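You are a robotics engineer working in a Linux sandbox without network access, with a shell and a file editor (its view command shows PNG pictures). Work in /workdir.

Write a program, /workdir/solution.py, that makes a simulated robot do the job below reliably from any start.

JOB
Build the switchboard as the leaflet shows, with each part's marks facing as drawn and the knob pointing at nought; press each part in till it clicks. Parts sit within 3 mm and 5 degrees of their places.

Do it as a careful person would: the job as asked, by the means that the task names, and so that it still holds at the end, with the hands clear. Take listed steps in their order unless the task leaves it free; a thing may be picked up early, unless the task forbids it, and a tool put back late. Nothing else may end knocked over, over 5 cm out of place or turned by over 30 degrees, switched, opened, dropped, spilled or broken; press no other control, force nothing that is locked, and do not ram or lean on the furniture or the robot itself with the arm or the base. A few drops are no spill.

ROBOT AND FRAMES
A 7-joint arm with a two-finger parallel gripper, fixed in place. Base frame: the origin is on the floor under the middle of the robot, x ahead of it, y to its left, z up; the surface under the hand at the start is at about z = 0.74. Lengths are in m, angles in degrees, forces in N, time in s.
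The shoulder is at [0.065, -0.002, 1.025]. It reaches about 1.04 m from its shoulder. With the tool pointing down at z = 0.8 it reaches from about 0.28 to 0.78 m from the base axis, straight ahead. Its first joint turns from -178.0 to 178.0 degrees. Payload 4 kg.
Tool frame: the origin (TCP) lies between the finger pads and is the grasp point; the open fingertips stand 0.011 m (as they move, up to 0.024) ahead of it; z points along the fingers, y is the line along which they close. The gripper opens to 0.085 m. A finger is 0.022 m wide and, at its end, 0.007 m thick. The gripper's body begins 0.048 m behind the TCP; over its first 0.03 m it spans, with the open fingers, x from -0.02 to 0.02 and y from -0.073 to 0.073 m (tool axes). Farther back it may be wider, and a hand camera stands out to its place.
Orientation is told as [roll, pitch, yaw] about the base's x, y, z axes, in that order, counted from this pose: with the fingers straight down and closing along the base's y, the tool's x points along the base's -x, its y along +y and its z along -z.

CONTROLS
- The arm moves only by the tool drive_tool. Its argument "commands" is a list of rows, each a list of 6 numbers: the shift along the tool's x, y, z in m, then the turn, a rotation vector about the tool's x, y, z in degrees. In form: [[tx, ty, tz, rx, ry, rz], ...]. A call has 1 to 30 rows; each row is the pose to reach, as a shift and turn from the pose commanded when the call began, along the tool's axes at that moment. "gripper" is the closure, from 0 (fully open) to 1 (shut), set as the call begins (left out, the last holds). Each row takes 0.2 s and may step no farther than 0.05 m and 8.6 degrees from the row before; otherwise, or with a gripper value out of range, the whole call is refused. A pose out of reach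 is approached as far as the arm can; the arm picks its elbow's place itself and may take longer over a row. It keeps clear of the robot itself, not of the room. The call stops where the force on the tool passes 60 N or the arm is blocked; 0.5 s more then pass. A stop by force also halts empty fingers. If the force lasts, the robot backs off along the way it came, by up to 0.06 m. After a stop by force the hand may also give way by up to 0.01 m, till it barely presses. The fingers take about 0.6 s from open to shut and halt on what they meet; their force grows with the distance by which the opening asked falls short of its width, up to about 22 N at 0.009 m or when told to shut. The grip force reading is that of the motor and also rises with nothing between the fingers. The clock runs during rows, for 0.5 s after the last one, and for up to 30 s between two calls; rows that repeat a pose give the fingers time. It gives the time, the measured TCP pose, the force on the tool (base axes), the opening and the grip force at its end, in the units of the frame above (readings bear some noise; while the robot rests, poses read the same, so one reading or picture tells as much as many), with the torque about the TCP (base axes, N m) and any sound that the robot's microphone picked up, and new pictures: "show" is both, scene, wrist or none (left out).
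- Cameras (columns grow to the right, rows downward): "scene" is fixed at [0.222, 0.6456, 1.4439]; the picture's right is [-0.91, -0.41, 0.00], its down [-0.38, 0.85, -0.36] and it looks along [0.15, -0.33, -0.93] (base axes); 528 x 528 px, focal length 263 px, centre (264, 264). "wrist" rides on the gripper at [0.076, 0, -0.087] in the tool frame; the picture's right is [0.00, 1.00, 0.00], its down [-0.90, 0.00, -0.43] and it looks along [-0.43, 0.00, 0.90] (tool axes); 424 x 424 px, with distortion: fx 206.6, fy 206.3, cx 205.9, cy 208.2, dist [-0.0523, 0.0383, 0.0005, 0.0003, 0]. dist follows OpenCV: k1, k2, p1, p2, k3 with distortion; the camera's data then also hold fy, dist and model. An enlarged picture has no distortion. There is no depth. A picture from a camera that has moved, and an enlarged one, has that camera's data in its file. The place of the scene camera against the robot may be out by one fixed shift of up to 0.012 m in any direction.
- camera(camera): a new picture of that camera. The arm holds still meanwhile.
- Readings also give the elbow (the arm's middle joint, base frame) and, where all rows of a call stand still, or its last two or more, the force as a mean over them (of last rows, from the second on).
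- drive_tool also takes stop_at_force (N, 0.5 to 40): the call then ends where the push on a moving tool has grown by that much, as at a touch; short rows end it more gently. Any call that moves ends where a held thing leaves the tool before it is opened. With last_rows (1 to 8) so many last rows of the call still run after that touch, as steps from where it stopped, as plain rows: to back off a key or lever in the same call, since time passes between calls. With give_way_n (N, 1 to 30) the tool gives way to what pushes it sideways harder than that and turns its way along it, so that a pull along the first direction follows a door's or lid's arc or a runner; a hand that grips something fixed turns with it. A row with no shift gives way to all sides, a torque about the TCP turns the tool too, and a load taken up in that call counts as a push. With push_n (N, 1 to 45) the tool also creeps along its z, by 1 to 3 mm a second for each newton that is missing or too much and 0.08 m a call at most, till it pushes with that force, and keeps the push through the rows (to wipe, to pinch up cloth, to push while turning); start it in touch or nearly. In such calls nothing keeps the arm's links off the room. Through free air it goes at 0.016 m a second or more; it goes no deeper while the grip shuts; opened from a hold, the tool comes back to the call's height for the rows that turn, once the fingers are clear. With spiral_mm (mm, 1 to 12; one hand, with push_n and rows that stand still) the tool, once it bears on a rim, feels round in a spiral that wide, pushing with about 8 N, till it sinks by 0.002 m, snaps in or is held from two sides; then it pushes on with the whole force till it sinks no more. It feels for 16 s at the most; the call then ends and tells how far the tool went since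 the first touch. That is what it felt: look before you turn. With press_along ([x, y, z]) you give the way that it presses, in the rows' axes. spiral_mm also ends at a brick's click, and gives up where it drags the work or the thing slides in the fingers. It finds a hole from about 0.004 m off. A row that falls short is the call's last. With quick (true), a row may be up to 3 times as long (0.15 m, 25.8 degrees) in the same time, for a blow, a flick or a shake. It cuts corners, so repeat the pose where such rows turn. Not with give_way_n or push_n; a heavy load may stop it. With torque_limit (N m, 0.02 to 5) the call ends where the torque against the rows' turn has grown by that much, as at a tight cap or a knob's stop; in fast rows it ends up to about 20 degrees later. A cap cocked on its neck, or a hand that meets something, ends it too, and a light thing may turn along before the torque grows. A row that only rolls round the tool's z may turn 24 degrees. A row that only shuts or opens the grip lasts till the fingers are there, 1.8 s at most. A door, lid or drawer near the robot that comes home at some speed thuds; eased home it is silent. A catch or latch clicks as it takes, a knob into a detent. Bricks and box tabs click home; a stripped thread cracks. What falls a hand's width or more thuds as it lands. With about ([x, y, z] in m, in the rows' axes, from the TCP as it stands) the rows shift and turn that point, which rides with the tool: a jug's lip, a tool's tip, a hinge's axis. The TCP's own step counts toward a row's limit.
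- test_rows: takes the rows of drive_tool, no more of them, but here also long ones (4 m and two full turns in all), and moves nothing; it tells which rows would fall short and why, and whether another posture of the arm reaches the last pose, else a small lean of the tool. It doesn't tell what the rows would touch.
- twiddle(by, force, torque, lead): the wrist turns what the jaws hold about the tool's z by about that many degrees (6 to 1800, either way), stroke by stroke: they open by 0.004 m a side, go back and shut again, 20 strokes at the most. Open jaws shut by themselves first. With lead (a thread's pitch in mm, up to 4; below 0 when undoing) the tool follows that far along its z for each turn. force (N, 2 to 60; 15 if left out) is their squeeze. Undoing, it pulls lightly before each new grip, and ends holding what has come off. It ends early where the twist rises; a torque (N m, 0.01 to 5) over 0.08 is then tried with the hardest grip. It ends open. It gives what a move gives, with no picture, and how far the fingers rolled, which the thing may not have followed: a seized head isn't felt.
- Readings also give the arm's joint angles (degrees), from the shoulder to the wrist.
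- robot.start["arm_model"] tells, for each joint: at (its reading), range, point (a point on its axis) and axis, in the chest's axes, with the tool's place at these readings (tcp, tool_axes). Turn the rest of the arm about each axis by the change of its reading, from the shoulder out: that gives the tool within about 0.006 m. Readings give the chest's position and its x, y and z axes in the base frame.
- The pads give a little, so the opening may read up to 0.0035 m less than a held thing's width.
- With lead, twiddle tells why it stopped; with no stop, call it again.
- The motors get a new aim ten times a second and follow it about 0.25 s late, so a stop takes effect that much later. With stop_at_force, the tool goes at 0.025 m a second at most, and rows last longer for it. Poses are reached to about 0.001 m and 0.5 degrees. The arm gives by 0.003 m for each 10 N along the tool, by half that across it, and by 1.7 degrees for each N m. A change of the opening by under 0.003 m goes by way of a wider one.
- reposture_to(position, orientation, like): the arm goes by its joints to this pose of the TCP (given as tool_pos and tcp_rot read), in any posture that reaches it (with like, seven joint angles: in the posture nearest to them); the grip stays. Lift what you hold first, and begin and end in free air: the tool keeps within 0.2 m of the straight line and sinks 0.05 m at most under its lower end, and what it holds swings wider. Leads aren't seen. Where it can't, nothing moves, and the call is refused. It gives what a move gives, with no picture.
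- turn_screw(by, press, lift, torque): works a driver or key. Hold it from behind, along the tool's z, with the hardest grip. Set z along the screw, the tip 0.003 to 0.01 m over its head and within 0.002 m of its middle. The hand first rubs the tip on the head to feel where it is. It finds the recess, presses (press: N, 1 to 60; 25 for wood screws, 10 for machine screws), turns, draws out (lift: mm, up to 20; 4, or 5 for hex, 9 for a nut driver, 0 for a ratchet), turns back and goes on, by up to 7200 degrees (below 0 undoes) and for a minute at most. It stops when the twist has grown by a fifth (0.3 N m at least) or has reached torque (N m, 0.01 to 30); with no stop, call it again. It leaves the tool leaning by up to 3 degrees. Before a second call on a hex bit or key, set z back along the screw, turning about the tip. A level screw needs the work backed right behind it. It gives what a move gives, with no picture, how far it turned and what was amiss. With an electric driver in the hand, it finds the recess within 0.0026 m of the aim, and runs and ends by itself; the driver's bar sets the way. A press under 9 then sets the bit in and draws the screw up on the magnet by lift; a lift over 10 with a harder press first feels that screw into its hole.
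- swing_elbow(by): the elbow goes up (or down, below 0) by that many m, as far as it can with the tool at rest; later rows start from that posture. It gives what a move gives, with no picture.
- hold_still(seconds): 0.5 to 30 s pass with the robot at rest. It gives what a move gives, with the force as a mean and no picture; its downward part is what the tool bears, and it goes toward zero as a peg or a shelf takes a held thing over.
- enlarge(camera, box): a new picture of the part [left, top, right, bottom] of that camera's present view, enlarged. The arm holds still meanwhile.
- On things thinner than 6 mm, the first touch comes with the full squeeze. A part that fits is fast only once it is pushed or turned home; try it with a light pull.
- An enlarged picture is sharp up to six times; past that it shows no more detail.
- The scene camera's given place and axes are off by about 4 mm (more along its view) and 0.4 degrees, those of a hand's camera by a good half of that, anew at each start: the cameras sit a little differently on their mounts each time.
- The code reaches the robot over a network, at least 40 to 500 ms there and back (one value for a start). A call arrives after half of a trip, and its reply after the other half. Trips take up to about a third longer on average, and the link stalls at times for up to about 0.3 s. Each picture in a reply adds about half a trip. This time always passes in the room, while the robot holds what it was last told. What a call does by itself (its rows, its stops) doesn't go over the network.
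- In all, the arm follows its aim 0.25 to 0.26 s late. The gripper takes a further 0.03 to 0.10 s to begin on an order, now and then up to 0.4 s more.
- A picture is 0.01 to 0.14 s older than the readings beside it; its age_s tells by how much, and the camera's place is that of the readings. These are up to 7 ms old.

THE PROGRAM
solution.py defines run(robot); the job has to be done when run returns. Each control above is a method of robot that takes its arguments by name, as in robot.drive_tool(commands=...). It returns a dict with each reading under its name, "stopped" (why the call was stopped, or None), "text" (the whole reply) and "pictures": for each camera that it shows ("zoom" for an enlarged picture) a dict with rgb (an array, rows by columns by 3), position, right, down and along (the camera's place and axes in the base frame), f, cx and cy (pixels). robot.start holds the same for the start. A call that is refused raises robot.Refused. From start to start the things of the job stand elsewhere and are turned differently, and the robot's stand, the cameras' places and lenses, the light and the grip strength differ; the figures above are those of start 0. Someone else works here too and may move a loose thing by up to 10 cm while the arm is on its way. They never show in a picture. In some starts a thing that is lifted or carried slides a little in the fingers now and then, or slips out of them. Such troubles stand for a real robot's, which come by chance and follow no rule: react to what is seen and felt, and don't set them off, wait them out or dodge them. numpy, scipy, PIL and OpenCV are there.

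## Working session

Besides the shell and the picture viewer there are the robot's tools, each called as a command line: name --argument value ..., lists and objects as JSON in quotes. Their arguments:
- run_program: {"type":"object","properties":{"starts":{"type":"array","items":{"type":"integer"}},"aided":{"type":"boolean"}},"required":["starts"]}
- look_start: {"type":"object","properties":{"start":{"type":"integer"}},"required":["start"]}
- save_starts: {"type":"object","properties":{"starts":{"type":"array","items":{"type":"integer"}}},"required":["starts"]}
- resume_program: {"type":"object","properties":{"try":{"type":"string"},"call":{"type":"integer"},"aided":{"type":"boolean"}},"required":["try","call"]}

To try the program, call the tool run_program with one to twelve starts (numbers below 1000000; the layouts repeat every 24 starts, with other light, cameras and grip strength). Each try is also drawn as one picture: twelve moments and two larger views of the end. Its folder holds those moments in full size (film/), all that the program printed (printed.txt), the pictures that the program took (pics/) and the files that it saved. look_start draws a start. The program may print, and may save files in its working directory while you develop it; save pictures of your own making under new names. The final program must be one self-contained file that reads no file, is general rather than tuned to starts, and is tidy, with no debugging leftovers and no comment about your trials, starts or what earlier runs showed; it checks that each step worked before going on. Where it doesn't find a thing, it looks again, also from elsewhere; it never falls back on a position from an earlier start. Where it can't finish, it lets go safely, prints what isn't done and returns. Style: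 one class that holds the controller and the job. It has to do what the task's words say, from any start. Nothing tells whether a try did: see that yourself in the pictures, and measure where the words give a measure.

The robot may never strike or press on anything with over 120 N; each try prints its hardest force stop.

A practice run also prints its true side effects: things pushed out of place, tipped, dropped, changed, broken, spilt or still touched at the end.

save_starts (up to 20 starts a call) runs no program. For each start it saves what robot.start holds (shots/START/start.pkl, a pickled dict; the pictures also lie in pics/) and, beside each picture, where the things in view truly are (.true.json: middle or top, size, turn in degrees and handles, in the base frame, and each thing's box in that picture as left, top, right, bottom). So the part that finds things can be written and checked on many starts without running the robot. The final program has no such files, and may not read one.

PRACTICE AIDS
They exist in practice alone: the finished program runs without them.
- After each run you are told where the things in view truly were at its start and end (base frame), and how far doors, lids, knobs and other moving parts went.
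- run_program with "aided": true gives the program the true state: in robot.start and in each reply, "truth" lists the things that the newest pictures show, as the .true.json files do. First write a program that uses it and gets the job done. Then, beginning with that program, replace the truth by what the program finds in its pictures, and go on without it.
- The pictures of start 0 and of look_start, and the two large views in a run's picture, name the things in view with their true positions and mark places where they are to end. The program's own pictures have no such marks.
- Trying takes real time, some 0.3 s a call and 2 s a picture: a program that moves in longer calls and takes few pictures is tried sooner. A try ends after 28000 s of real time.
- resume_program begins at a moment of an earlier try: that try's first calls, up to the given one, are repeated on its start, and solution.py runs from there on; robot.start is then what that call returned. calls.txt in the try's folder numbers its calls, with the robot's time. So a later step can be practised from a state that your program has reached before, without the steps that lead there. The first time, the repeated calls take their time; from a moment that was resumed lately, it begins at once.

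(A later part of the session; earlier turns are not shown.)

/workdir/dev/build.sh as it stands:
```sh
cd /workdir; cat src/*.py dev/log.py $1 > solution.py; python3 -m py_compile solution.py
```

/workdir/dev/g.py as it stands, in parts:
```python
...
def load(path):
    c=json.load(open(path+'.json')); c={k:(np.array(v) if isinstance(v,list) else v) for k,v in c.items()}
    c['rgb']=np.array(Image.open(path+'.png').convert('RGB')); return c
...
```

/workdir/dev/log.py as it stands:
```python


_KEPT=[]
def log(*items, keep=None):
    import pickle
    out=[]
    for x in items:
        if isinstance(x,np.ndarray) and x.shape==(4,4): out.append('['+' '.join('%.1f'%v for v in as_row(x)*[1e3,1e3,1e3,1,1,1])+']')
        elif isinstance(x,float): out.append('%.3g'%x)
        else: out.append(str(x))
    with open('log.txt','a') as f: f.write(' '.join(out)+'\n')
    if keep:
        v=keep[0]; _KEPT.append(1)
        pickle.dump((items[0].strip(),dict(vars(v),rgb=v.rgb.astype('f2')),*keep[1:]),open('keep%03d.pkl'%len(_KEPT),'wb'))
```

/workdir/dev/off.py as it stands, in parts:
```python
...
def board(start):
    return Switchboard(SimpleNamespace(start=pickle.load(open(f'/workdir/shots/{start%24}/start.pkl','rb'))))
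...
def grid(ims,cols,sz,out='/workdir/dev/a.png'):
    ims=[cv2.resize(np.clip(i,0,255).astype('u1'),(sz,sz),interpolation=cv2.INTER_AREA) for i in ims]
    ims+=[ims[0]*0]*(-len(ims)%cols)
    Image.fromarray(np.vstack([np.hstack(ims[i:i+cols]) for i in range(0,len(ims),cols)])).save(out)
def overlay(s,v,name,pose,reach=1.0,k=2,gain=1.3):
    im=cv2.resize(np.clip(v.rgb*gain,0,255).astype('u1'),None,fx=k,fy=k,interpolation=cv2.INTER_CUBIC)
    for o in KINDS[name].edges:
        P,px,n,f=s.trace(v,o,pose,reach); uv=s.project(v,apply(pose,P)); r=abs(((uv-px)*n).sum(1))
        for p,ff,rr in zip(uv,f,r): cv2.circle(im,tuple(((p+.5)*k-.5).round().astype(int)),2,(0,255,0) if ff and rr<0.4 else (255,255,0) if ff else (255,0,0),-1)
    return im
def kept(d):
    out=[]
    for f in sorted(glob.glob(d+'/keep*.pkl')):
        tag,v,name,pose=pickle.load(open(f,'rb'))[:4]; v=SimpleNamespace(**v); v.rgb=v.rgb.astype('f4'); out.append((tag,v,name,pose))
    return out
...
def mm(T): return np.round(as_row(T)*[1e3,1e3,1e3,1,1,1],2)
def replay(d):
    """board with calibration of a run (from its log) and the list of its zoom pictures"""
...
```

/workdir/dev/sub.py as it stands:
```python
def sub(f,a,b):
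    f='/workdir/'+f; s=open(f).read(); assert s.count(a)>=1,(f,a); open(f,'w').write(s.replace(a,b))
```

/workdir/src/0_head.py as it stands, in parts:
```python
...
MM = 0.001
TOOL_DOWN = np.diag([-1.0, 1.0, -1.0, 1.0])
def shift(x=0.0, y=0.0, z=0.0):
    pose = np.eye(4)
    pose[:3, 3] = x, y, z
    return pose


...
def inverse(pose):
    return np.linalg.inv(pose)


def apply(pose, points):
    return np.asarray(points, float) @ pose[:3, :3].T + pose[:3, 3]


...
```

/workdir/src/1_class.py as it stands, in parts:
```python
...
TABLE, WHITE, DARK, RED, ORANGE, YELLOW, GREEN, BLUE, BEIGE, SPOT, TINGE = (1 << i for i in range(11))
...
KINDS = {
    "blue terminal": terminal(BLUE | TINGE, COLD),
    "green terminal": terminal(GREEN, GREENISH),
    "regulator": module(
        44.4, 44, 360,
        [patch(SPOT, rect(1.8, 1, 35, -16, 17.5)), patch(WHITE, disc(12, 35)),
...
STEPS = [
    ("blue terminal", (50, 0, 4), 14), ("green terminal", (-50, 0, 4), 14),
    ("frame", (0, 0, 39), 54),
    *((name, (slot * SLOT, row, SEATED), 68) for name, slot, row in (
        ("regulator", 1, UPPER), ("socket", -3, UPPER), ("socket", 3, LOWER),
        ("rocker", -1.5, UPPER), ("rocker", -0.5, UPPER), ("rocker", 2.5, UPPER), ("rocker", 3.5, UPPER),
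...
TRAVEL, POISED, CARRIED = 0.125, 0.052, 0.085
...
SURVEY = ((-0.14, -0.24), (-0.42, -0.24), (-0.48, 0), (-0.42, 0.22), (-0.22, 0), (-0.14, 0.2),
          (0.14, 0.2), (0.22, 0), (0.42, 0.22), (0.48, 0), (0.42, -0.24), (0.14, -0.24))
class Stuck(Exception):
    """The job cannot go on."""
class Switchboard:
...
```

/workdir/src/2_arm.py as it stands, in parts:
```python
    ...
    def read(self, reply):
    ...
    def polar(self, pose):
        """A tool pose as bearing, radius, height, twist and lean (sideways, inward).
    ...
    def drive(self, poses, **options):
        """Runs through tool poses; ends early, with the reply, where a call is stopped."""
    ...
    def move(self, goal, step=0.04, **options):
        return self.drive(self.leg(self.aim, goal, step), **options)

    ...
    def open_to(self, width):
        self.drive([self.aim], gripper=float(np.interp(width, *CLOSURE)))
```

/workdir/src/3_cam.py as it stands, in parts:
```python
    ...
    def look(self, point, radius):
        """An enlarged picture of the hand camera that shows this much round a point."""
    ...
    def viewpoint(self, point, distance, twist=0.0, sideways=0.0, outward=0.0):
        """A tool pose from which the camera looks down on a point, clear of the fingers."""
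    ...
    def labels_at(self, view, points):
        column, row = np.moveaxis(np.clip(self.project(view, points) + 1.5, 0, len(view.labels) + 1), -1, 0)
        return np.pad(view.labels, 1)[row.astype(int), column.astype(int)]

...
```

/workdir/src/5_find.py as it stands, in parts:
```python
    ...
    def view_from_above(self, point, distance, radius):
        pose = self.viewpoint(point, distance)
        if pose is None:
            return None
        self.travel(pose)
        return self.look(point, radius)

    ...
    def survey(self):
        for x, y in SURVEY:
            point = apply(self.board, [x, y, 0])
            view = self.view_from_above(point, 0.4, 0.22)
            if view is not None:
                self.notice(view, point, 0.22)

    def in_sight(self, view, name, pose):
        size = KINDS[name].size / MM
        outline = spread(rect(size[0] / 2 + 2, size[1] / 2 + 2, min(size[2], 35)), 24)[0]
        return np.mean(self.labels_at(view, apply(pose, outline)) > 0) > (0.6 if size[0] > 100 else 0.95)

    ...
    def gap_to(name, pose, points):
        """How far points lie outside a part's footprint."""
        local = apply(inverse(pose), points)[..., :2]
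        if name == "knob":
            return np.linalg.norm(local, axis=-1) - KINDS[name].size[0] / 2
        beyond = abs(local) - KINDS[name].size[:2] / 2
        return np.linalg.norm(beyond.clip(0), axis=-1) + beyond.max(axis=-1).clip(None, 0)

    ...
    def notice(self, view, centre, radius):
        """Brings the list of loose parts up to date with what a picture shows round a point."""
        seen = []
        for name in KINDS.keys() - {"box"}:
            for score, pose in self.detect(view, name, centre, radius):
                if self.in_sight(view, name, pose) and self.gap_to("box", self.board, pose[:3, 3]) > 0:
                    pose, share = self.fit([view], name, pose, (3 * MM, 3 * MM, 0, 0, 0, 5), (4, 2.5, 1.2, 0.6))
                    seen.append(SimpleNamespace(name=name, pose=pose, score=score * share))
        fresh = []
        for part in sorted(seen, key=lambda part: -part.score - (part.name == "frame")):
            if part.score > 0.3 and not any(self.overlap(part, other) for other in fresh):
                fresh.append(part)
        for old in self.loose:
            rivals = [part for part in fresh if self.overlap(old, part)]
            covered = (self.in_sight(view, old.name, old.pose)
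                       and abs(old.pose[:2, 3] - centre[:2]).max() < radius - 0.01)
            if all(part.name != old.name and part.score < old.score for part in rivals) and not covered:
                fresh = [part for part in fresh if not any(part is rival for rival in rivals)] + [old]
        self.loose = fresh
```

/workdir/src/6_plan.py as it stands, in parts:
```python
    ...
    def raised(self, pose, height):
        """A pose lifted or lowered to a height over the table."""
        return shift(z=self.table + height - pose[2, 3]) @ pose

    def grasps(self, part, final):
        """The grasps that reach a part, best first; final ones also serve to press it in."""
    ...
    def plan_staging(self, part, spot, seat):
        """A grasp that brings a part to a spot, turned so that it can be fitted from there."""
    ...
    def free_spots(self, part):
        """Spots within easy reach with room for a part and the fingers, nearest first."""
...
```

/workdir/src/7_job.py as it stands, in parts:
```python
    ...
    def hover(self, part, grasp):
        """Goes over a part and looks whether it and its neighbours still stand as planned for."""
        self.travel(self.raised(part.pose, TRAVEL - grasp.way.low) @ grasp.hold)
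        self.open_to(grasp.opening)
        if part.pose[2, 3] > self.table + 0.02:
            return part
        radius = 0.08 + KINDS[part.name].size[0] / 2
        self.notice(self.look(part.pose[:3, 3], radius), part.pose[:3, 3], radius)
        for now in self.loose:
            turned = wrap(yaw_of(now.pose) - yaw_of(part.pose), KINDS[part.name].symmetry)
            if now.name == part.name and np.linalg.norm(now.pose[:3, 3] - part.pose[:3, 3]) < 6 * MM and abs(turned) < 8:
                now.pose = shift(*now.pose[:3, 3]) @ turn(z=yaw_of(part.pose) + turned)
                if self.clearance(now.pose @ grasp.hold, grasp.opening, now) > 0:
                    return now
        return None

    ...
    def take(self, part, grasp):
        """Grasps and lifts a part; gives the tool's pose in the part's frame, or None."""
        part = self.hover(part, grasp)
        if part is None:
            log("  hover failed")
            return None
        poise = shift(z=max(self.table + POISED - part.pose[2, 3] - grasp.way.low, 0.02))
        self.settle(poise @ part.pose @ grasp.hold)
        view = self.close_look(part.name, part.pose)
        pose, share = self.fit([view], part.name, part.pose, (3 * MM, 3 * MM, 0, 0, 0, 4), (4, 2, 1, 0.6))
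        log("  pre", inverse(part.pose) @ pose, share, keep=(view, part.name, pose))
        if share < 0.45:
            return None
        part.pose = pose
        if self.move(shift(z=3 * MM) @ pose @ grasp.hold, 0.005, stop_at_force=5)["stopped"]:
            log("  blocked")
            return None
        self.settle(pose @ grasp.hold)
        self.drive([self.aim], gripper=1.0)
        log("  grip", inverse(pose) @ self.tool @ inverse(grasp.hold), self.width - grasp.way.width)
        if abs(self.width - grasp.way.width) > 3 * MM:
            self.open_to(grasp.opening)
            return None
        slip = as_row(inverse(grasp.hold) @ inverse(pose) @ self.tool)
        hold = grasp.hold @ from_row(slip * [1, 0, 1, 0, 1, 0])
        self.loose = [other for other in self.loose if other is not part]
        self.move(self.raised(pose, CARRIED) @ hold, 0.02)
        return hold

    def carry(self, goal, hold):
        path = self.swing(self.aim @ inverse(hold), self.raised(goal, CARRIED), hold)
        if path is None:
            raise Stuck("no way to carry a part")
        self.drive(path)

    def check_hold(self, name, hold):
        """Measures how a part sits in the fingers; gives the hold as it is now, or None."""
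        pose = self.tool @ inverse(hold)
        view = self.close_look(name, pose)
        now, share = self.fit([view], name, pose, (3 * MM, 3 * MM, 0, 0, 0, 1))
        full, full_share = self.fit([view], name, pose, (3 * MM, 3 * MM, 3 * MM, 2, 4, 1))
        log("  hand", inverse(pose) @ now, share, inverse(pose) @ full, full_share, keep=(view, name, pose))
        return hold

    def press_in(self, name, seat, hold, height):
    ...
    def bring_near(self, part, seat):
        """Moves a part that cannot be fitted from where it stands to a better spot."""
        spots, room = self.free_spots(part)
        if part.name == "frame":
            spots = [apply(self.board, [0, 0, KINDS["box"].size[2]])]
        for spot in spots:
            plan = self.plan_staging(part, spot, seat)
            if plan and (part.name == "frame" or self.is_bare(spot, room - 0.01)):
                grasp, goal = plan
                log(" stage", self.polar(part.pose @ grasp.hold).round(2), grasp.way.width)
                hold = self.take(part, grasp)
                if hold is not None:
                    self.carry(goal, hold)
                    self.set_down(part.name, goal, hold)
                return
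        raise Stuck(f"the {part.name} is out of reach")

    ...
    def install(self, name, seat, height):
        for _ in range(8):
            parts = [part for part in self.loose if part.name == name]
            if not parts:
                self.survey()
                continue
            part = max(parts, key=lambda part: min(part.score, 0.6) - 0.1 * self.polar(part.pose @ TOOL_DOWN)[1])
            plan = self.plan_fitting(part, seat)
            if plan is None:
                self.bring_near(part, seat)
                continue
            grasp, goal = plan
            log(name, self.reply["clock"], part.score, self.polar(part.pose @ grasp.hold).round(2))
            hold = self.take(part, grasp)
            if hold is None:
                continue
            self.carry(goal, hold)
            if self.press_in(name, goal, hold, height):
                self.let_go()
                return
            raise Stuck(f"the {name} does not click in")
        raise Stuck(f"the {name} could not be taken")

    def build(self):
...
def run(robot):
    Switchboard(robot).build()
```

View /workdir/dev/a.png

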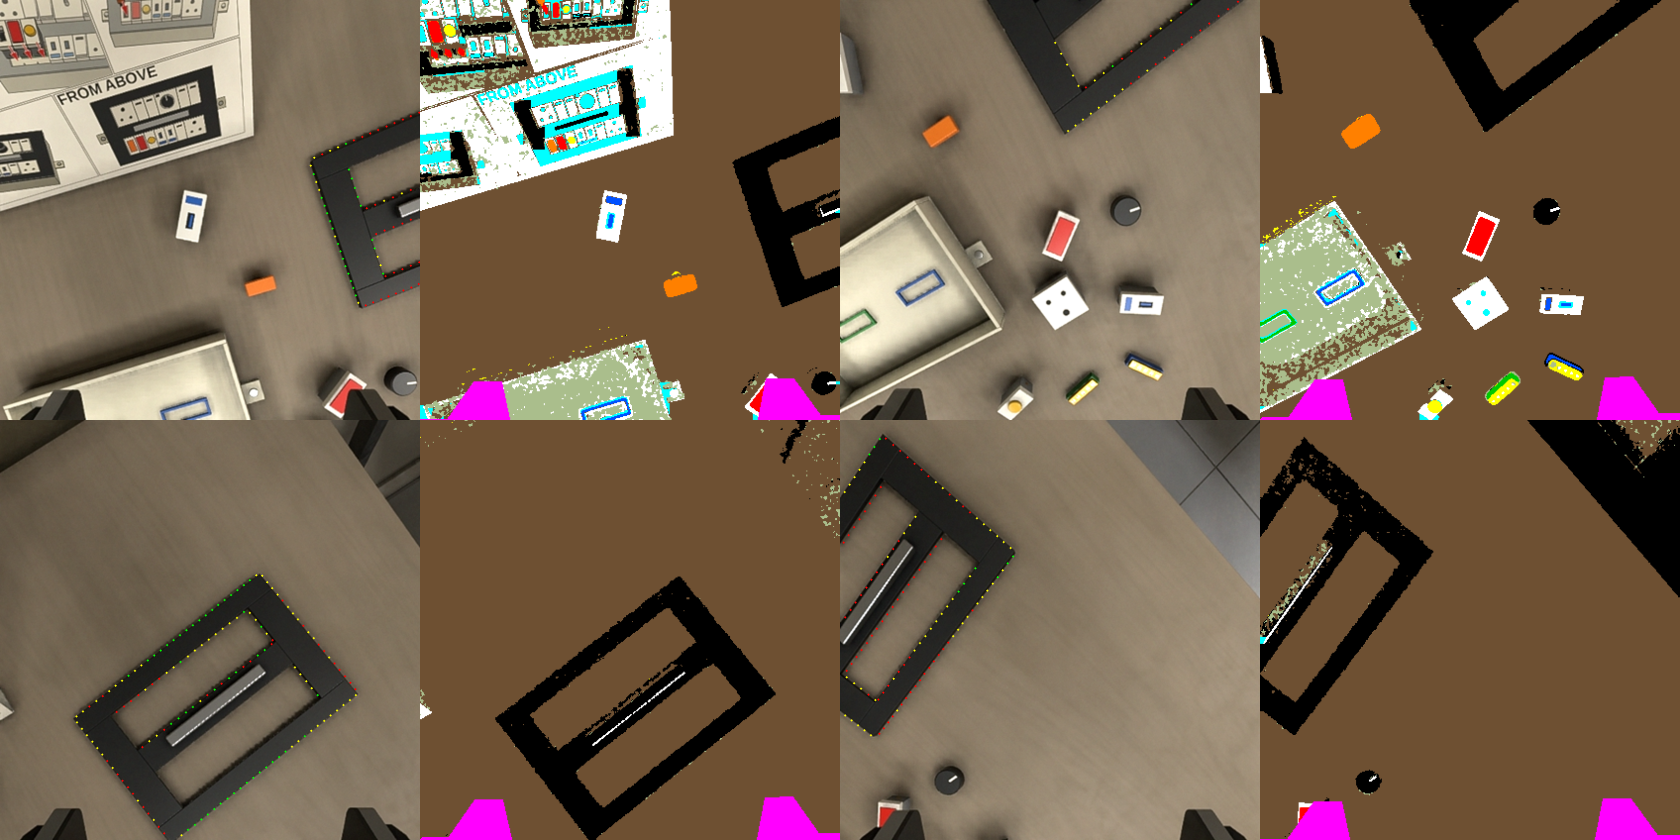

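```bash
cd /workdir && cat > dev/p.py <<'E'
exec(open('dev/sub.py').read())
sub('src/5_find.py','''            covered = (self.in_sight(view, old.name, old.pose)
                       and abs(old.pose[:2, 3] - centre[:2]).max() < radius - 0.01)
            if all(part.name != old.name and part.score < old.score for part in rivals) and not covered:
''','''            gone = np.mean(self.labels_at(view, apply(old.pose, KINDS[old.name].patches[0][1])) == TABLE) > 0.5
            if not gone and all(part.score < old.score * (0.7 if part.name == old.name else 1) for part in rivals):
''')
sub('src/5_find.py',"score=score * share))","score=float(score * share)))")
sub('src/7_job.py','''        self.notice(self.look(part.pose[:3, 3], radius), part.pose[:3, 3], radius)
''','''        self.loose = [other for other in self.loose if other is not part]
        self.notice(self.look(part.pose[:3, 3], radius), part.pose[:3, 3], radius)
''')
sub('src/7_job.py','''        self.move(self.raised(pose, CARRIED) @ hold, 0.02)
        return hold
''','''        self.move(self.raised(pose, CARRIED) @ hold, 0.02)
        return hold if self.holds(part.name, hold) else None

    def holds(self, name, hold):
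        """Tells whether the part is still in the fingers; if not, looks where it has fallen."""
        if self.reply["stopped"]:
            log("  STOPPED", self.reply["stopped"], self.width, self.sounds)
            self.read(self.robot.hold_still(seconds=1))
        if self.width > 6 * MM:
            return True
        point = self.raised(self.tool @ inverse(hold), 0)[:3, 3]
        log("  LOST", name, self.reply["clock"], inverse(self.board) @ self.tool @ inverse(hold), self.sounds)
        self.open_to(0.085)
        view = self.view_from_above(point, 0.28, 0.16)
        log("  lostview", keep=(view, name, shift(*point)))
        self.notice(view, point, 0.16)
        return False
''')
sub('src/7_job.py','''    def carry(self, goal, hold):''','''    def carry(self, name, goal, hold):''')
sub('src/7_job.py','''        self.drive(path)

''','''        self.drive(path)
        return self.holds(name, hold)

''')
sub('src/7_job.py','''                if hold is not None:
                    self.carry(goal, hold)
''','''                if hold is not None and self.carry(part.name, goal, hold):
''')
sub('src/7_job.py','''            if hold is None:
                continue
            self.carry(goal, hold)
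''','''            if hold is None or not self.carry(name, goal, hold):
                continue
''')
sub('src/7_job.py','''        for _ in range(8):
            parts = [part for part in self.loose if part.name == name]
            if not parts:
                self.survey()
''','''        surveys = 0
        for _ in range(10):
            parts = [part for part in self.loose if part.name == name]
            if not parts:
                if surveys == 1:
                    raise Stuck(f"the {name} was not found")
                surveys += 1
                log("SURVEY", name)
                self.survey()
''')
sub('src/7_job.py','''    Switchboard(robot).build()
''','''    try:
        Switchboard(robot).build()
    except Stuck as trouble:
        print(trouble)
''')
E
python3 dev/p.py && sh dev/build.sh
```

```text
(no output)
```

run_program --starts '[24,27,29,31]'

```text
start 24: the program ran to its end; ended at 962 s after 560 calls; force stops 0; side effects: none; picture: runs/020_start24/film.png
truly, at the start (base frame, m): green earth terminal middle [0.252, 0.391, 0.748], turned 124.0 degrees; blue neutral terminal middle [0.428, 0.273, 0.748], turned 122.0 degrees; grid frame middle [0.439, 0.744, 0.745], turned -47.0 degrees; socket module middle [0.197, 0.538, 0.757], turned -169.0 degrees; rocker switch middle [0.342, 0.659, 0.759], turned -26.0 degrees; rocker switch middle [0.327, 0.544, 0.759], turned -78.0 degrees; fan regulator middle [0.391, 0.395, 0.762], turned -156.0 degrees; rocker switch middle [0.373, 0.497, 0.759], turned 103.0 degrees; rocker switch middle [0.244, 0.606, 0.759], turned 77.0 degrees; fuse module middle [0.509, 0.266, 0.757], turned 25.0 degrees; red indicator middle [0.59, 0.204, 0.759], turned 175.0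 degrees; bell push middle [0.685, 0.487, 0.76], turned -49.0 degrees; usb module middle [0.655, 0.057, 0.757], turned 144.0 degrees; usb module middle [0.742, 0.472, 0.757], turned -13.0 degrees; rocker switch middle [0.265, 0.474, 0.759], turned 102.0 degrees; socket module middle [0.792, 0.135, 0.757], turned -103.0 degrees
truly, at the end (base frame, m): grid frame middle [0.562, 0.421, 0.784], turned -45.0 degrees; socket module middle [0.541, 0.495, 0.781], turned -45.0 degrees; rocker switch middle [0.644, 0.391, 0.783], turned -45.0 degrees; rocker switch middle [0.581, 0.455, 0.783], turned -45.0 degrees; fan regulator middle [0.605, 0.431, 0.786], turned -45.0 degrees; rocker switch middle [0.565, 0.471, 0.783], turned -45.0 degrees; rocker switch middle [0.628, 0.407, 0.783], turned -45.0 degrees; fuse module middle [0.48, 0.45, 0.781], turned -45.0 degrees; red indicator middle [0.496, 0.434, 0.782], turned 135.0 degrees; bell push middle [0.512, 0.418, 0.783], turned -45.0 degrees; usb module middle [0.543, 0.386, 0.781], turned -45.0 degrees; usb module middle [0.528, 0.402, 0.781], turned -45.0 degrees; rocker switch middle [0.559, 0.37, 0.783], turned -45.0 degrees; socket module middle [0.583, 0.347, 0.781], turned -45.0 degrees; regulator knob middle [0.605, 0.431, 0.807], turned -44.0 degrees; fuse carrier middle [0.48, 0.45, 0.797], turned 135.0 degrees

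start 27: the program ran to its end; ended at 135 s after 59 calls; force stops 0; side effects: none; picture: runs/020_start27/film.png
truly, at the start (base frame, m): green earth terminal middle [0.767, -0.196, 0.748], turned -134.0 degrees; blue neutral terminal middle [0.72, -0.314, 0.748], turned 76.0 degrees; grid frame middle [0.785, 0.179, 0.745], turned 97.0 degrees; socket module middle [0.854, -0.069, 0.757], turned 160.0 degrees; rocker switch middle [0.511, 0.018, 0.759], turned -106.0 degrees; rocker switch middle [0.596, 0.112, 0.759], turned -104.0 degrees; fan regulator middle [0.492, -0.043, 0.762], turned 21.0 degrees; rocker switch middle [0.624, 0.052, 0.759], turned -75.0 degrees; rocker switch middle [0.361, 0.053, 0.759], turned 43.0 degrees; fuse module middle [0.396, 0.158, 0.757], turned -152.0 degrees; red indicator middle [0.543, -0.418, 0.759], turned -13.0 degrees; bell push middle [0.38, -0.279, 0.76], turned -109.0 degrees; usb module middle [0.469, -0.441, 0.757], turned 92.0 degrees; usb module middle [0.474, -0.208, 0.757], turned -142.0 degrees; rocker switch middle [0.4, -0.054, 0.759], turned -24.0 degrees; socket module middle [0.479, -0.284, 0.757], turned -50.0 degrees
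truly, at the end (base frame, m): green earth terminal middle [0.767, -0.196, 0.748], turned -134.0 degrees; grid frame middle [0.785, 0.179, 0.745], turned 97.0 degrees; socket module middle [0.854, -0.069, 0.757], turned 160.0 degrees; rocker switch middle [0.511, 0.018, 0.759], turned -106.0 degrees; rocker switch middle [0.596, 0.112, 0.759], turned -104.0 degrees; fan regulator middle [0.492, -0.043, 0.762], turned 21.0 degrees; rocker switch middle [0.624, 0.052, 0.759], turned -75.0 degrees; rocker switch middle [0.361, 0.053, 0.759], turned 43.0 degrees; fuse module middle [0.396, 0.158, 0.757], turned -152.0 degrees; red indicator middle [0.543, -0.418, 0.759], turned -13.0 degrees; bell push middle [0.38, -0.279, 0.76], turned -109.0 degrees; usb module middle [0.469, -0.441, 0.757], turned 92.0 degrees; usb module middle [0.474, -0.208, 0.757], turned -142.0 degrees; rocker switch middle [0.4, -0.054, 0.759], turned -24.0 degrees; socket module middle [0.479, -0.284, 0.757], turned -50.0 degrees; fuse carrier middle [0.494, -0.523, 0.752], turned 102.0 degrees
the blue terminal is out of reach

start 29: the program ran to its end; ended at 690 s after 401 calls; force stops 0; side effects: none; picture: runs/020_start29/film.png
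truly, at the start (base frame, m): green earth terminal middle [0.353, 0.182, 0.748], turned 70.0 degrees; blue neutral terminal middle [0.461, -0.042, 0.748], turned 19.0 degrees; grid frame middle [0.756, 0.324, 0.745], turned -95.0 degrees; socket module middle [0.805, 0.142, 0.757], turned -153.0 degrees; rocker switch middle [0.622, 0.316, 0.759], turned -82.0 degrees; rocker switch middle [0.606, 0.196, 0.759], turned -81.0 degrees; fan regulator middle [0.474, 0.135, 0.762], turned -81.0 degrees; rocker switch middle [0.516, 0.064, 0.759], turned -53.0 degrees; rocker switch middle [0.469, 0.34, 0.759], turned 141.0 degrees; fuse module middle [0.544, 0.411, 0.757], turned -93.0 degrees; red indicator middle [0.608, -0.176, 0.759], turned -103.0 degrees; bell push middle [0.461, -0.352, 0.76], turned -89.0 degrees; usb module middle [0.745, 0.041, 0.757], turned -90.0 degrees; usb module middle [0.468, -0.245, 0.757], turned 50.0 degrees; rocker switch middle [0.446, 0.216, 0.759], turned -12.0 degrees; socket module middle [0.55, -0.423, 0.757], turned 63.0 degrees
truly, at the end (base frame, m): grid frame middle [0.645, 0.0, 0.784], turned -90.0 degrees; socket module middle [0.607, -0.068, 0.781], turned -90.0 degrees; rocker switch middle [0.607, -0.034, 0.783], turned -90.0 degrees; rocker switch middle [0.682, -0.079, 0.783], turned -90.0 degrees; fan regulator middle [0.682, -0.023, 0.786], turned -90.0 degrees; rocker switch middle [0.683, 0.011, 0.783], turned -90.0 degrees; rocker switch middle [0.682, -0.057, 0.783], turned -90.0 degrees; fuse module middle [0.608, 0.079, 0.781], turned -90.0 degrees; red indicator middle [0.608, 0.056, 0.782], turned -90.0 degrees; bell push middle [0.608, 0.034, 0.783], turned -90.0 degrees; usb module middle [0.608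, 0.011, 0.781], turned -90.0 degrees; usb module middle [0.607, -0.011, 0.781], turned -90.0 degrees; rocker switch middle [0.683, 0.033, 0.783], turned -90.0 degrees; socket module middle [0.683, 0.067, 0.781], turned -90.0 degrees; regulator knob middle [0.682, -0.023, 0.807], turned -90.0 degrees; fuse carrier middle [0.608, 0.079, 0.798], turned -90.0 degrees
the cover is out of reach

start 31: the program ran to its end; ended at 837 s after 412 calls; force stops 0; side effects: none; picture: runs/020_start31/film.png
truly, at the start (base frame, m): green earth terminal middle [0.624, -0.336, 0.748], turned 147.0 degrees; blue neutral terminal middle [0.53, -0.013, 0.748], turned 94.0 degrees; grid frame middle [0.754, 0.116, 0.745], turned -89.0 degrees; socket module middle [0.746, 0.319, 0.757], turned -99.0 degrees; rocker switch middle [0.553, 0.119, 0.759], turned -81.0 degrees; rocker switch middle [0.559, 0.056, 0.759], turned -89.0 degrees; fan regulator middle [0.554, 0.179, 0.762], turned -67.0 degrees; rocker switch middle [0.628, 0.049, 0.759], turned 148.0 degrees; rocker switch middle [0.405, 0.208, 0.759], turned -149.0 degrees; fuse module middle [0.408, -0.103, 0.757], turned 51.0 degrees; red indicator middle [0.61, -0.424, 0.759], turned 100.0 degrees; bell push middle [0.4, -0.225, 0.76], turned 178.0 degrees; usb module middle [0.448, -0.011, 0.757], turned 160.0 degrees; usb module middle [0.519, -0.164, 0.757], turned 70.0 degrees; rocker switch middle [0.43, 0.122, 0.759], turned -53.0 degrees; socket module middle [0.497, -0.4, 0.757], turned 127.0 degrees
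truly, at the end (base frame, m): grid frame middle [0.645, -0.15, 0.784], turned -90.0 degrees; socket module middle [0.607, -0.218, 0.781], turned -91.0 degrees; rocker switch middle [0.682, -0.229, 0.783], turned -90.0 degrees; rocker switch middle [0.682, -0.207, 0.783], turned -90.0 degrees; fan regulator middle [0.682, -0.173, 0.786], turned -90.0 degrees; rocker switch middle [0.607, -0.184, 0.783], turned -91.0 degrees; rocker switch middle [0.682, -0.139, 0.783], turned -90.0 degrees; fuse module middle [0.608, -0.071, 0.781], turned 90.0 degrees; red indicator middle [0.608, -0.094, 0.782], turned 90.0 degrees; bell push middle [0.608, -0.116, 0.783], turned -91.0 degrees; usb module middle [0.607, -0.161, 0.781], turned -91.0 degrees; usb module middle [0.607, -0.139, 0.781], turned -90.0 degrees; rocker switch middle [0.683, -0.117, 0.783], turned -90.0 degrees; socket module middle [0.683, -0.083, 0.781], turned -90.0 degrees; regulator knob middle [0.682, -0.173, 0.807], turned -89.0 degrees; fuse carrier middle [0.608, -0.071, 0.798], turned 89.0 degrees
```

```bash
cd /workdir; cat > dev/ls.py <<'E'
"""compact log: python3 dev/ls.py runs/020*  -> only unusual lines"""
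import sys,re,numpy as np
for d in sys.argv[1:]:
    print('==',d); cur=''; n=0; sp=0
    for l in open(d+'/log.txt'):
        l=l.rstrip(); v=[np.array(x.split(),float) for x in re.findall(r'\[([-\d. e+]+)\]',l)]
        w=l.split()
        if l.startswith('box'): print(l); continue
        if l.startswith('[('): print('  weak',[x for x in eval(l) if x[1]<0.6],len(eval(l))); continue
        if l.startswith(' stage'): cur=l; print(' stage',v[0][[1,3,4,5]],w[-1]); continue
        if not l.startswith(' ') and not l.startswith('SURVEY'): cur=' '.join(w[:3]); n+=1; continue
        odd=True
        if w[0]=='pre': odd=abs(v[0]).max()>2 or float(w[-1])<0.6
        elif w[0]=='grip': odd=abs(v[0]).max()>1.2 or abs(float(w[-1]))>0.0015
        elif w[0]=='hand': odd=abs(v[0]).max()>1.5 or float(l.split(']')[1].split()[0])<0.6
        elif w[0]=='touch': odd='snap' in l and abs(v[0][2])>1.2
        elif w[0]=='SPIRAL': sp+=1; odd='snap' not in l or abs(v[0][2])>1.2
        elif w[0]=='down': odd=abs(v[0]).max()>1.5
        if odd: print('  ',cur[:22],'|',l.strip()[:170])
    print('  picks',n,'spirals',sp)
E
python3 dev/ls.py runs/020*; tail -14 runs/020_start24/log.txt;  tail -14 runs/020_start31/log.txt
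```

```text
== runs/020_start24
box [561.5 420.9 739.7 0.0 0.0 -45.0] [1.3 0.3 0.8 -0.2 0.1 0.2]
  weak [('blue t', 0.47), ('regula', 0.37), ('green ', 0.5)] 20
 stage [  0.77 -13.37  -2.78 -11.67] 0.0285
 stage [  0.74 -23.37  -3.17  -7.34] 0.0444
   rocker 406 0.791 | pre [0.0 0.0 0.0 0.0 0.0 0.0] 0
   rocker 413 0.969 | hover failed
 stage [ 0.72 -2.57 -0.18 -4.  ] 0.022
   rocker 525 1 | SURVEY rocker
 stage [  0.82  42.22  21.51 -23.7 ] 0.022
 stage [  0.79   3.11   0.87 -15.98] 0.022
 stage [  0.79   7.7    2.14 -15.86] 0.032
   cover 935 1 | hand [0.0 -0.2 0.0 0.0 -0.0 0.1] 0.307 [-0.0 0.1 0.8 0.3 0.1 0.1] 0.573
  picks 21 spirals 5
== runs/020_start27
box [645.1 -150.0 739.7 0.0 0.0 -90.0] [1.7 -0.5 -1.5 0.4 0.0 0.1]
  weak [('indica', 0.55), ('blue t', 0.5), ('green ', 0.46)] 19
  picks 0 spirals 0
== runs/020_start29
box [644.8 -0.3 739.9 0.0 0.0 -89.9] [-0.4 1.4 -2.0 0.3 -0.1 -0.2]
  weak [('knob', 0.59), ('blue t', 0.57), ('rocker', 0.31), ('rocker', 0.41), ('rocker', 0.34), ('frame', 0.56), ('green ', 0.47)] 22
 stage [  0.69 -24.12   0.     0.  ] 0.0285
 stage [ 0.69 -3.55  0.    0.  ] 0.022
   indicator 556 0.838 | pre [1.3 0.2 0.0 0.0 0.0 12.8] 0.0326
   indicator 563 1 | hover failed
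  picks 20 spirals 0
== runs/020_start31
box [645.0 -150.8 740.4 -0.0 -0.0 -90.5] [-0.0 0.4 -1.5 0.1 -0.2 0.2]
  weak [('green ', 0.46), ('rocker', 0.3), ('regula', 0.33), ('rocker', 0.32), ('rocker', 0.32), ('blue t', 0.49)] 23
 stage [  0.75 -34.82  -6.85  -9.85] 0.0444
 stage [ 0.74 27.26  3.66 -7.11] 0.032
    stage [-27.35   0.74  | pre [0.1 -0.3 0.0 0.0 0.0 -0.3] 0.578
    stage [-27.35   0.74  | hand [0.4 1.0 0.0 -0.0 0.0 -0.6] 0.493 [0.1 0.6 1.1 -0.1 -0.1 -0.0] 0.743
   cover 806 1 | pre [0.0 0.3 0.0 0.0 0.0 0.1] 0.534
   cover 806 1 | hand [-0.0 0.5 0.0 -0.0 0.0 0.5] 0.273 [-0.0 -0.2 1.3 0.1 0.2 -0.4] 0.649
  picks 19 spirals 4
  pre [0.1 0.0 0.0 0.0 0.0 0.2] 0.971
  grip [-0.0 0.5 -0.4 0.2 -0.1 -0.0] 0
  hand [0.2 -0.1 0.0 0.0 -0.0 -0.2] 0.898 [-0.2 -0.1 0.4 -1.2 1.2 0.3] 0.915
  touch [0.3 0.2 0.2 0.3 -0.1 0.1] ['snap']
 stage [ 28.54   0.79   0.77   7.7    2.14 -15.86] 0.032
  pre [-0.1 -0.3 0.0 0.0 0.0 0.0] 0.622
  grip [-0.4 0.2 -0.1 -0.1 -0.1 -0.1] -0.0003
  hand [0.7 0.7 -0.0 0.0 0.0 0.0] 0.787 [0.7 0.7 0.2 0.2 0.0 0.0] 0.787
  down [-0.5 -0.3 -0.2 0.0 -0.1 -0.1]
cover 935 1 [  8.98   0.66   0.77 -75.5    0.     0.  ]
  pre [-0.1 -0.4 0.0 0.0 0.0 -0.0] 0.725
  grip [-0.4 0.1 0.2 0.1 0.1 -0.2] -0.0001
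  hand [0.0 -0.2 0.0 0.0 -0.0 0.1] 0.307 [-0.0 0.1 0.8 0.3 0.1 0.1] 0.573
  touch [-0.7 -0.4 0.4 -0.1 0.0 0.0] ['snap']
  pre [0.1 -0.2 0.0 0.0 0.0 -0.0] 0.914
  grip [0.4 -0.2 -0.1 0.0 0.0 -0.2] 0
  hand [0.6 0.2 0.0 0.0 0.0 0.3] 0.983 [1.1 0.2 -0.8 -2.8 0.7 -0.3] 0.967
  touch [-1.2 -0.1 0.0 -0.3 0.1 0.2] ['snap']
 stage [-27.35   0.74   0.77  27.26   3.66  -7.11] 0.032
  pre [0.1 -0.3 0.0 0.0 0.0 -0.3] 0.578
  grip [0.4 -0.5 0.4 -0.2 -0.0 0.1] -0.0002
  hand [0.4 1.0 0.0 -0.0 0.0 -0.6] 0.493 [0.1 0.6 1.1 -0.1 -0.1 -0.0] 0.743
  down [0.0 0.1 0.1 -0.0 -0.0 0.2]
cover 806 1 [-46.99   0.66   0.78 -57.4    0.     0.  ]
  pre [0.0 0.3 0.0 0.0 0.0 0.1] 0.534
  grip [0.3 -0.0 -0.2 -0.1 0.2 0.1] -0.0002
  hand [-0.0 0.5 0.0 -0.0 0.0 0.5] 0.273 [-0.0 -0.2 1.3 0.1 0.2 -0.4] 0.649
  touch [0.2 -0.0 0.2 -0.2 -0.0 0.2] ['snap']
```

View /workdir/runs/020_start24/film.png

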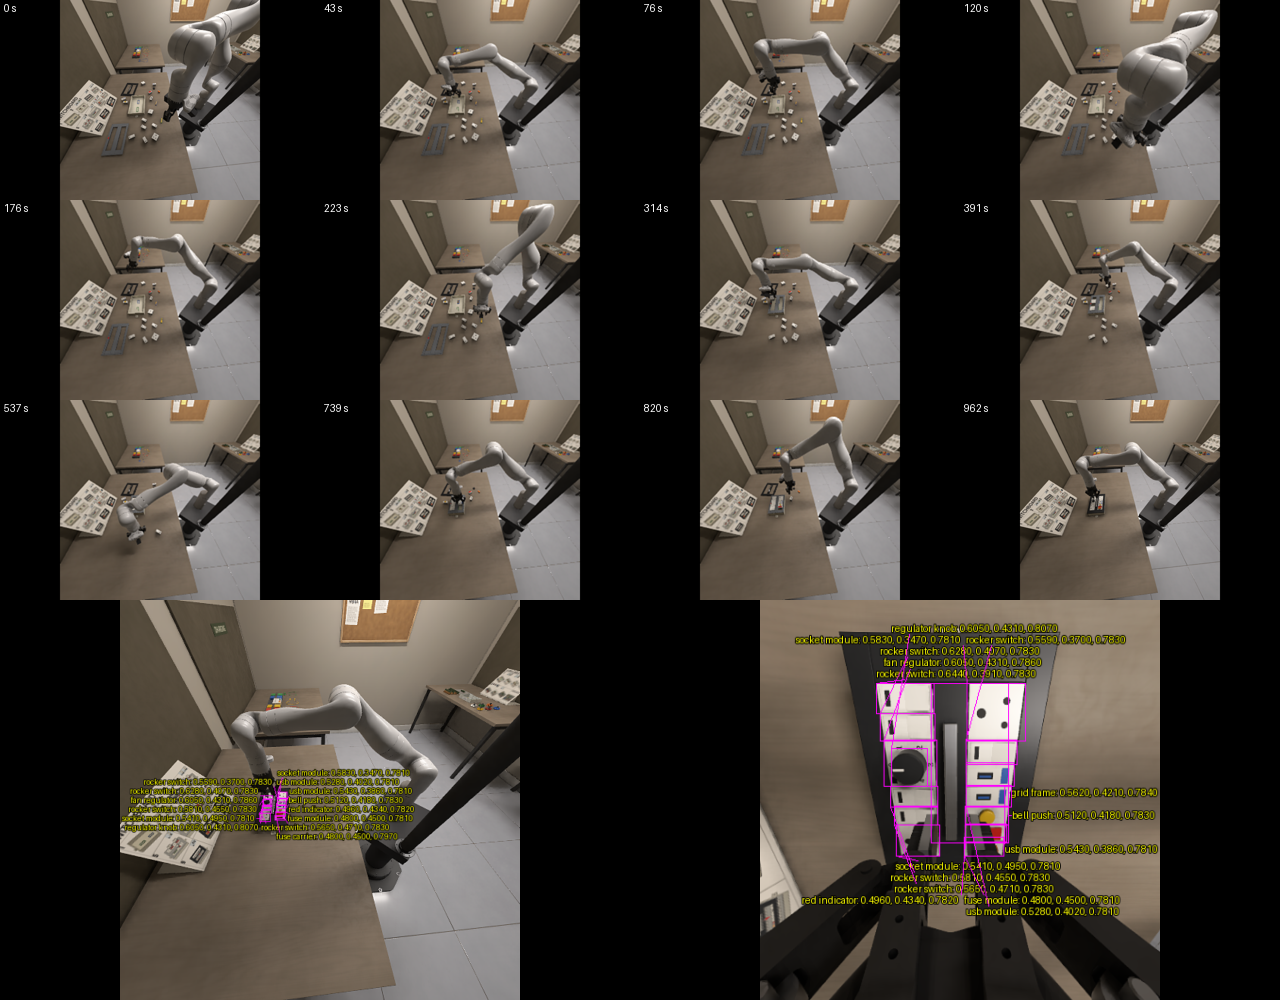

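```bash
cd /workdir; cat >> dev/off.py <<'E'
def resurvey(d):
    s,fs=replay(d); k=len(fs)
    # survey pictures: the 12 whose camera looks at the survey points
    for x,y in SURVEY:
        P=apply(s.board,[x,y,0]); want=s.viewpoint(P,0.4)
        if want is None: print('no view',x,y); continue
        for f in fs[:30]:
            c=json.load(open(f[:-4]+'.json'))
            if np.linalg.norm(np.array(c['position'])-(want@s.mount)[:3,3])<0.004:
                s.notice(view(s,f),P,0.22); break
    return s
E
cat > dev/t.py <<'E'
exec(open('dev/off.py').read())
for d,name in (('runs/020_start27','blue terminal'),('runs/020_start29','cover')):
    s=resurvey(d)
    if name=='cover': s.loose=[p for p in s.loose if p.name==name]
    part=max([p for p in s.loose if p.name==name],key=lambda p:p.score)
    print(d,mm(inverse(s.board)@part.pose),s.polar(part.pose@TOOL_DOWN).round(2))
    print([(o.name,round(float(s.gap_to(o.name,o.pose,part.pose[:3,3])),3)) for o in s.loose if s.gap_to(o.name,o.pose,part.pose[:3,3])<0.08])
    for final in (1,0): print([(g.way.width,s.polar(part.pose@g.hold)[3:].round(),round(g.cost,1)) for g in s.grasps(part,final)])
    spots,room=s.free_spots(part); print(apply(inverse(s.board),spots).round(2),room)
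    seat=s.board@shift(*MM*np.array([st for st in STEPS if st[0]==name][0][1]))
    print([s.plan_staging(part,sp,seat) is not None for sp in spots])
E
python3 dev/t.py; tail -5 runs/020_start27/calls.txt | cut -c1-200; tail -25 runs/020_start29/calls.txt | cut -c1-100
```

```text
runs/020_start27 [163.26  76.14   0.     0.     0.   166.16] [-25.34   0.73   0.74 -78.5    0.     0.  ]
[('cover', 0.049), ('blue terminal', -0.007)]
[]
[]
[[ 0.23 -0.16  0.  ]
 [ 0.2  -0.12  0.  ]
 [ 0.2  -0.06  0.  ]
 [ 0.21 -0.22  0.  ]
 [-0.03 -0.2   0.  ]
 [ 0.26 -0.26  0.  ]] 0.055
[False, False, False, False, False, False]
runs/020_start29 [332.76 108.08   0.     0.     0.   176.37] [-25.66   0.77   0.74 -67.87   0.     0.  ]
[('cover', -0.081)]
[]
[(0.032, array([15.,  0.,  0.]), np.float64(0.4)), (0.032, array([-165.,    0.,    0.]), np.float64(2.3)), (0.032, array([ 14.,   4., -16.]), np.float64(2.3)), (0.032, array([ 31.,  10., -17.]), np.float64(2.8)), (0.032, array([-149.,   10.,  -17.]), np.float64(4.0)), (0.032, array([ 28.,  15., -28.]), np.float64(4.2)), (0.032, array([-166.,    4.,  -16.]), np.float64(4.3)), (0.012, array([-70., -34., -12.]), np.float64(4.7)), (0.012, array([-68., -37., -15.]), np.float64(5.1)), (0.012, array([-68., -37., -15.]), np.float64(5.2)), (0.012, array([-67., -41., -17.]), np.float64(5.6))]
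[[ 0.33 -0.01  0.  ]
 [ 0.38 -0.04  0.  ]
 [ 0.33 -0.08  0.  ]
 [ 0.4  -0.09  0.  ]
 [ 0.36 -0.12  0.  ]
 [ 0.45 -0.12  0.  ]] 0.17755083869636254
[True, True, True, True, True, True]
55 128.8 s reposture_to
56 129.0 s enlarge
57 133.9 s drive_tool
58 135.1 s reposture_to
59 135.2 s enlarge
377 641.6 s reposture_to
378 641.7 s enlarge
379 644.1 s drive_tool
380 646.0 s drive_tool
381 647.2 s drive_tool
382 654.0 s drive_tool
383 656.1 s reposture_to
384 657.1 s drive_tool
385 657.2 s enlarge
386 658.9 s reposture_to
387 659.0 s enlarge
388 661.5 s drive_tool
389 662.4 s reposture_to
390 663.9 s drive_tool
391 665.5 s drive_tool
392 672.2 s drive_tool
393 675.2 s drive_tool
394 676.1 s reposture_to
395 676.2 s enlarge
396 678.4 s drive_tool
397 679.4 s drive_tool
398 680.6 s drive_tool
399 688.2 s drive_tool
400 689.7 s reposture_to
401 689.8 s enlarge
```

```bash
cd /workdir && cat > dev/t.py <<'E'
exec(open('dev/off.py').read())
ims=[]
for d in ('runs/020_start24','runs/020_start31'):
    s,_=replay(d)
    for tag,v,name,pose in kept(d):
        if name=='cover': ims.append(overlay(s,v,name,pose,k=2,gain=1.8))
grid(ims,4,480)
E
python3 dev/t.py
```

```text
(no output)
```

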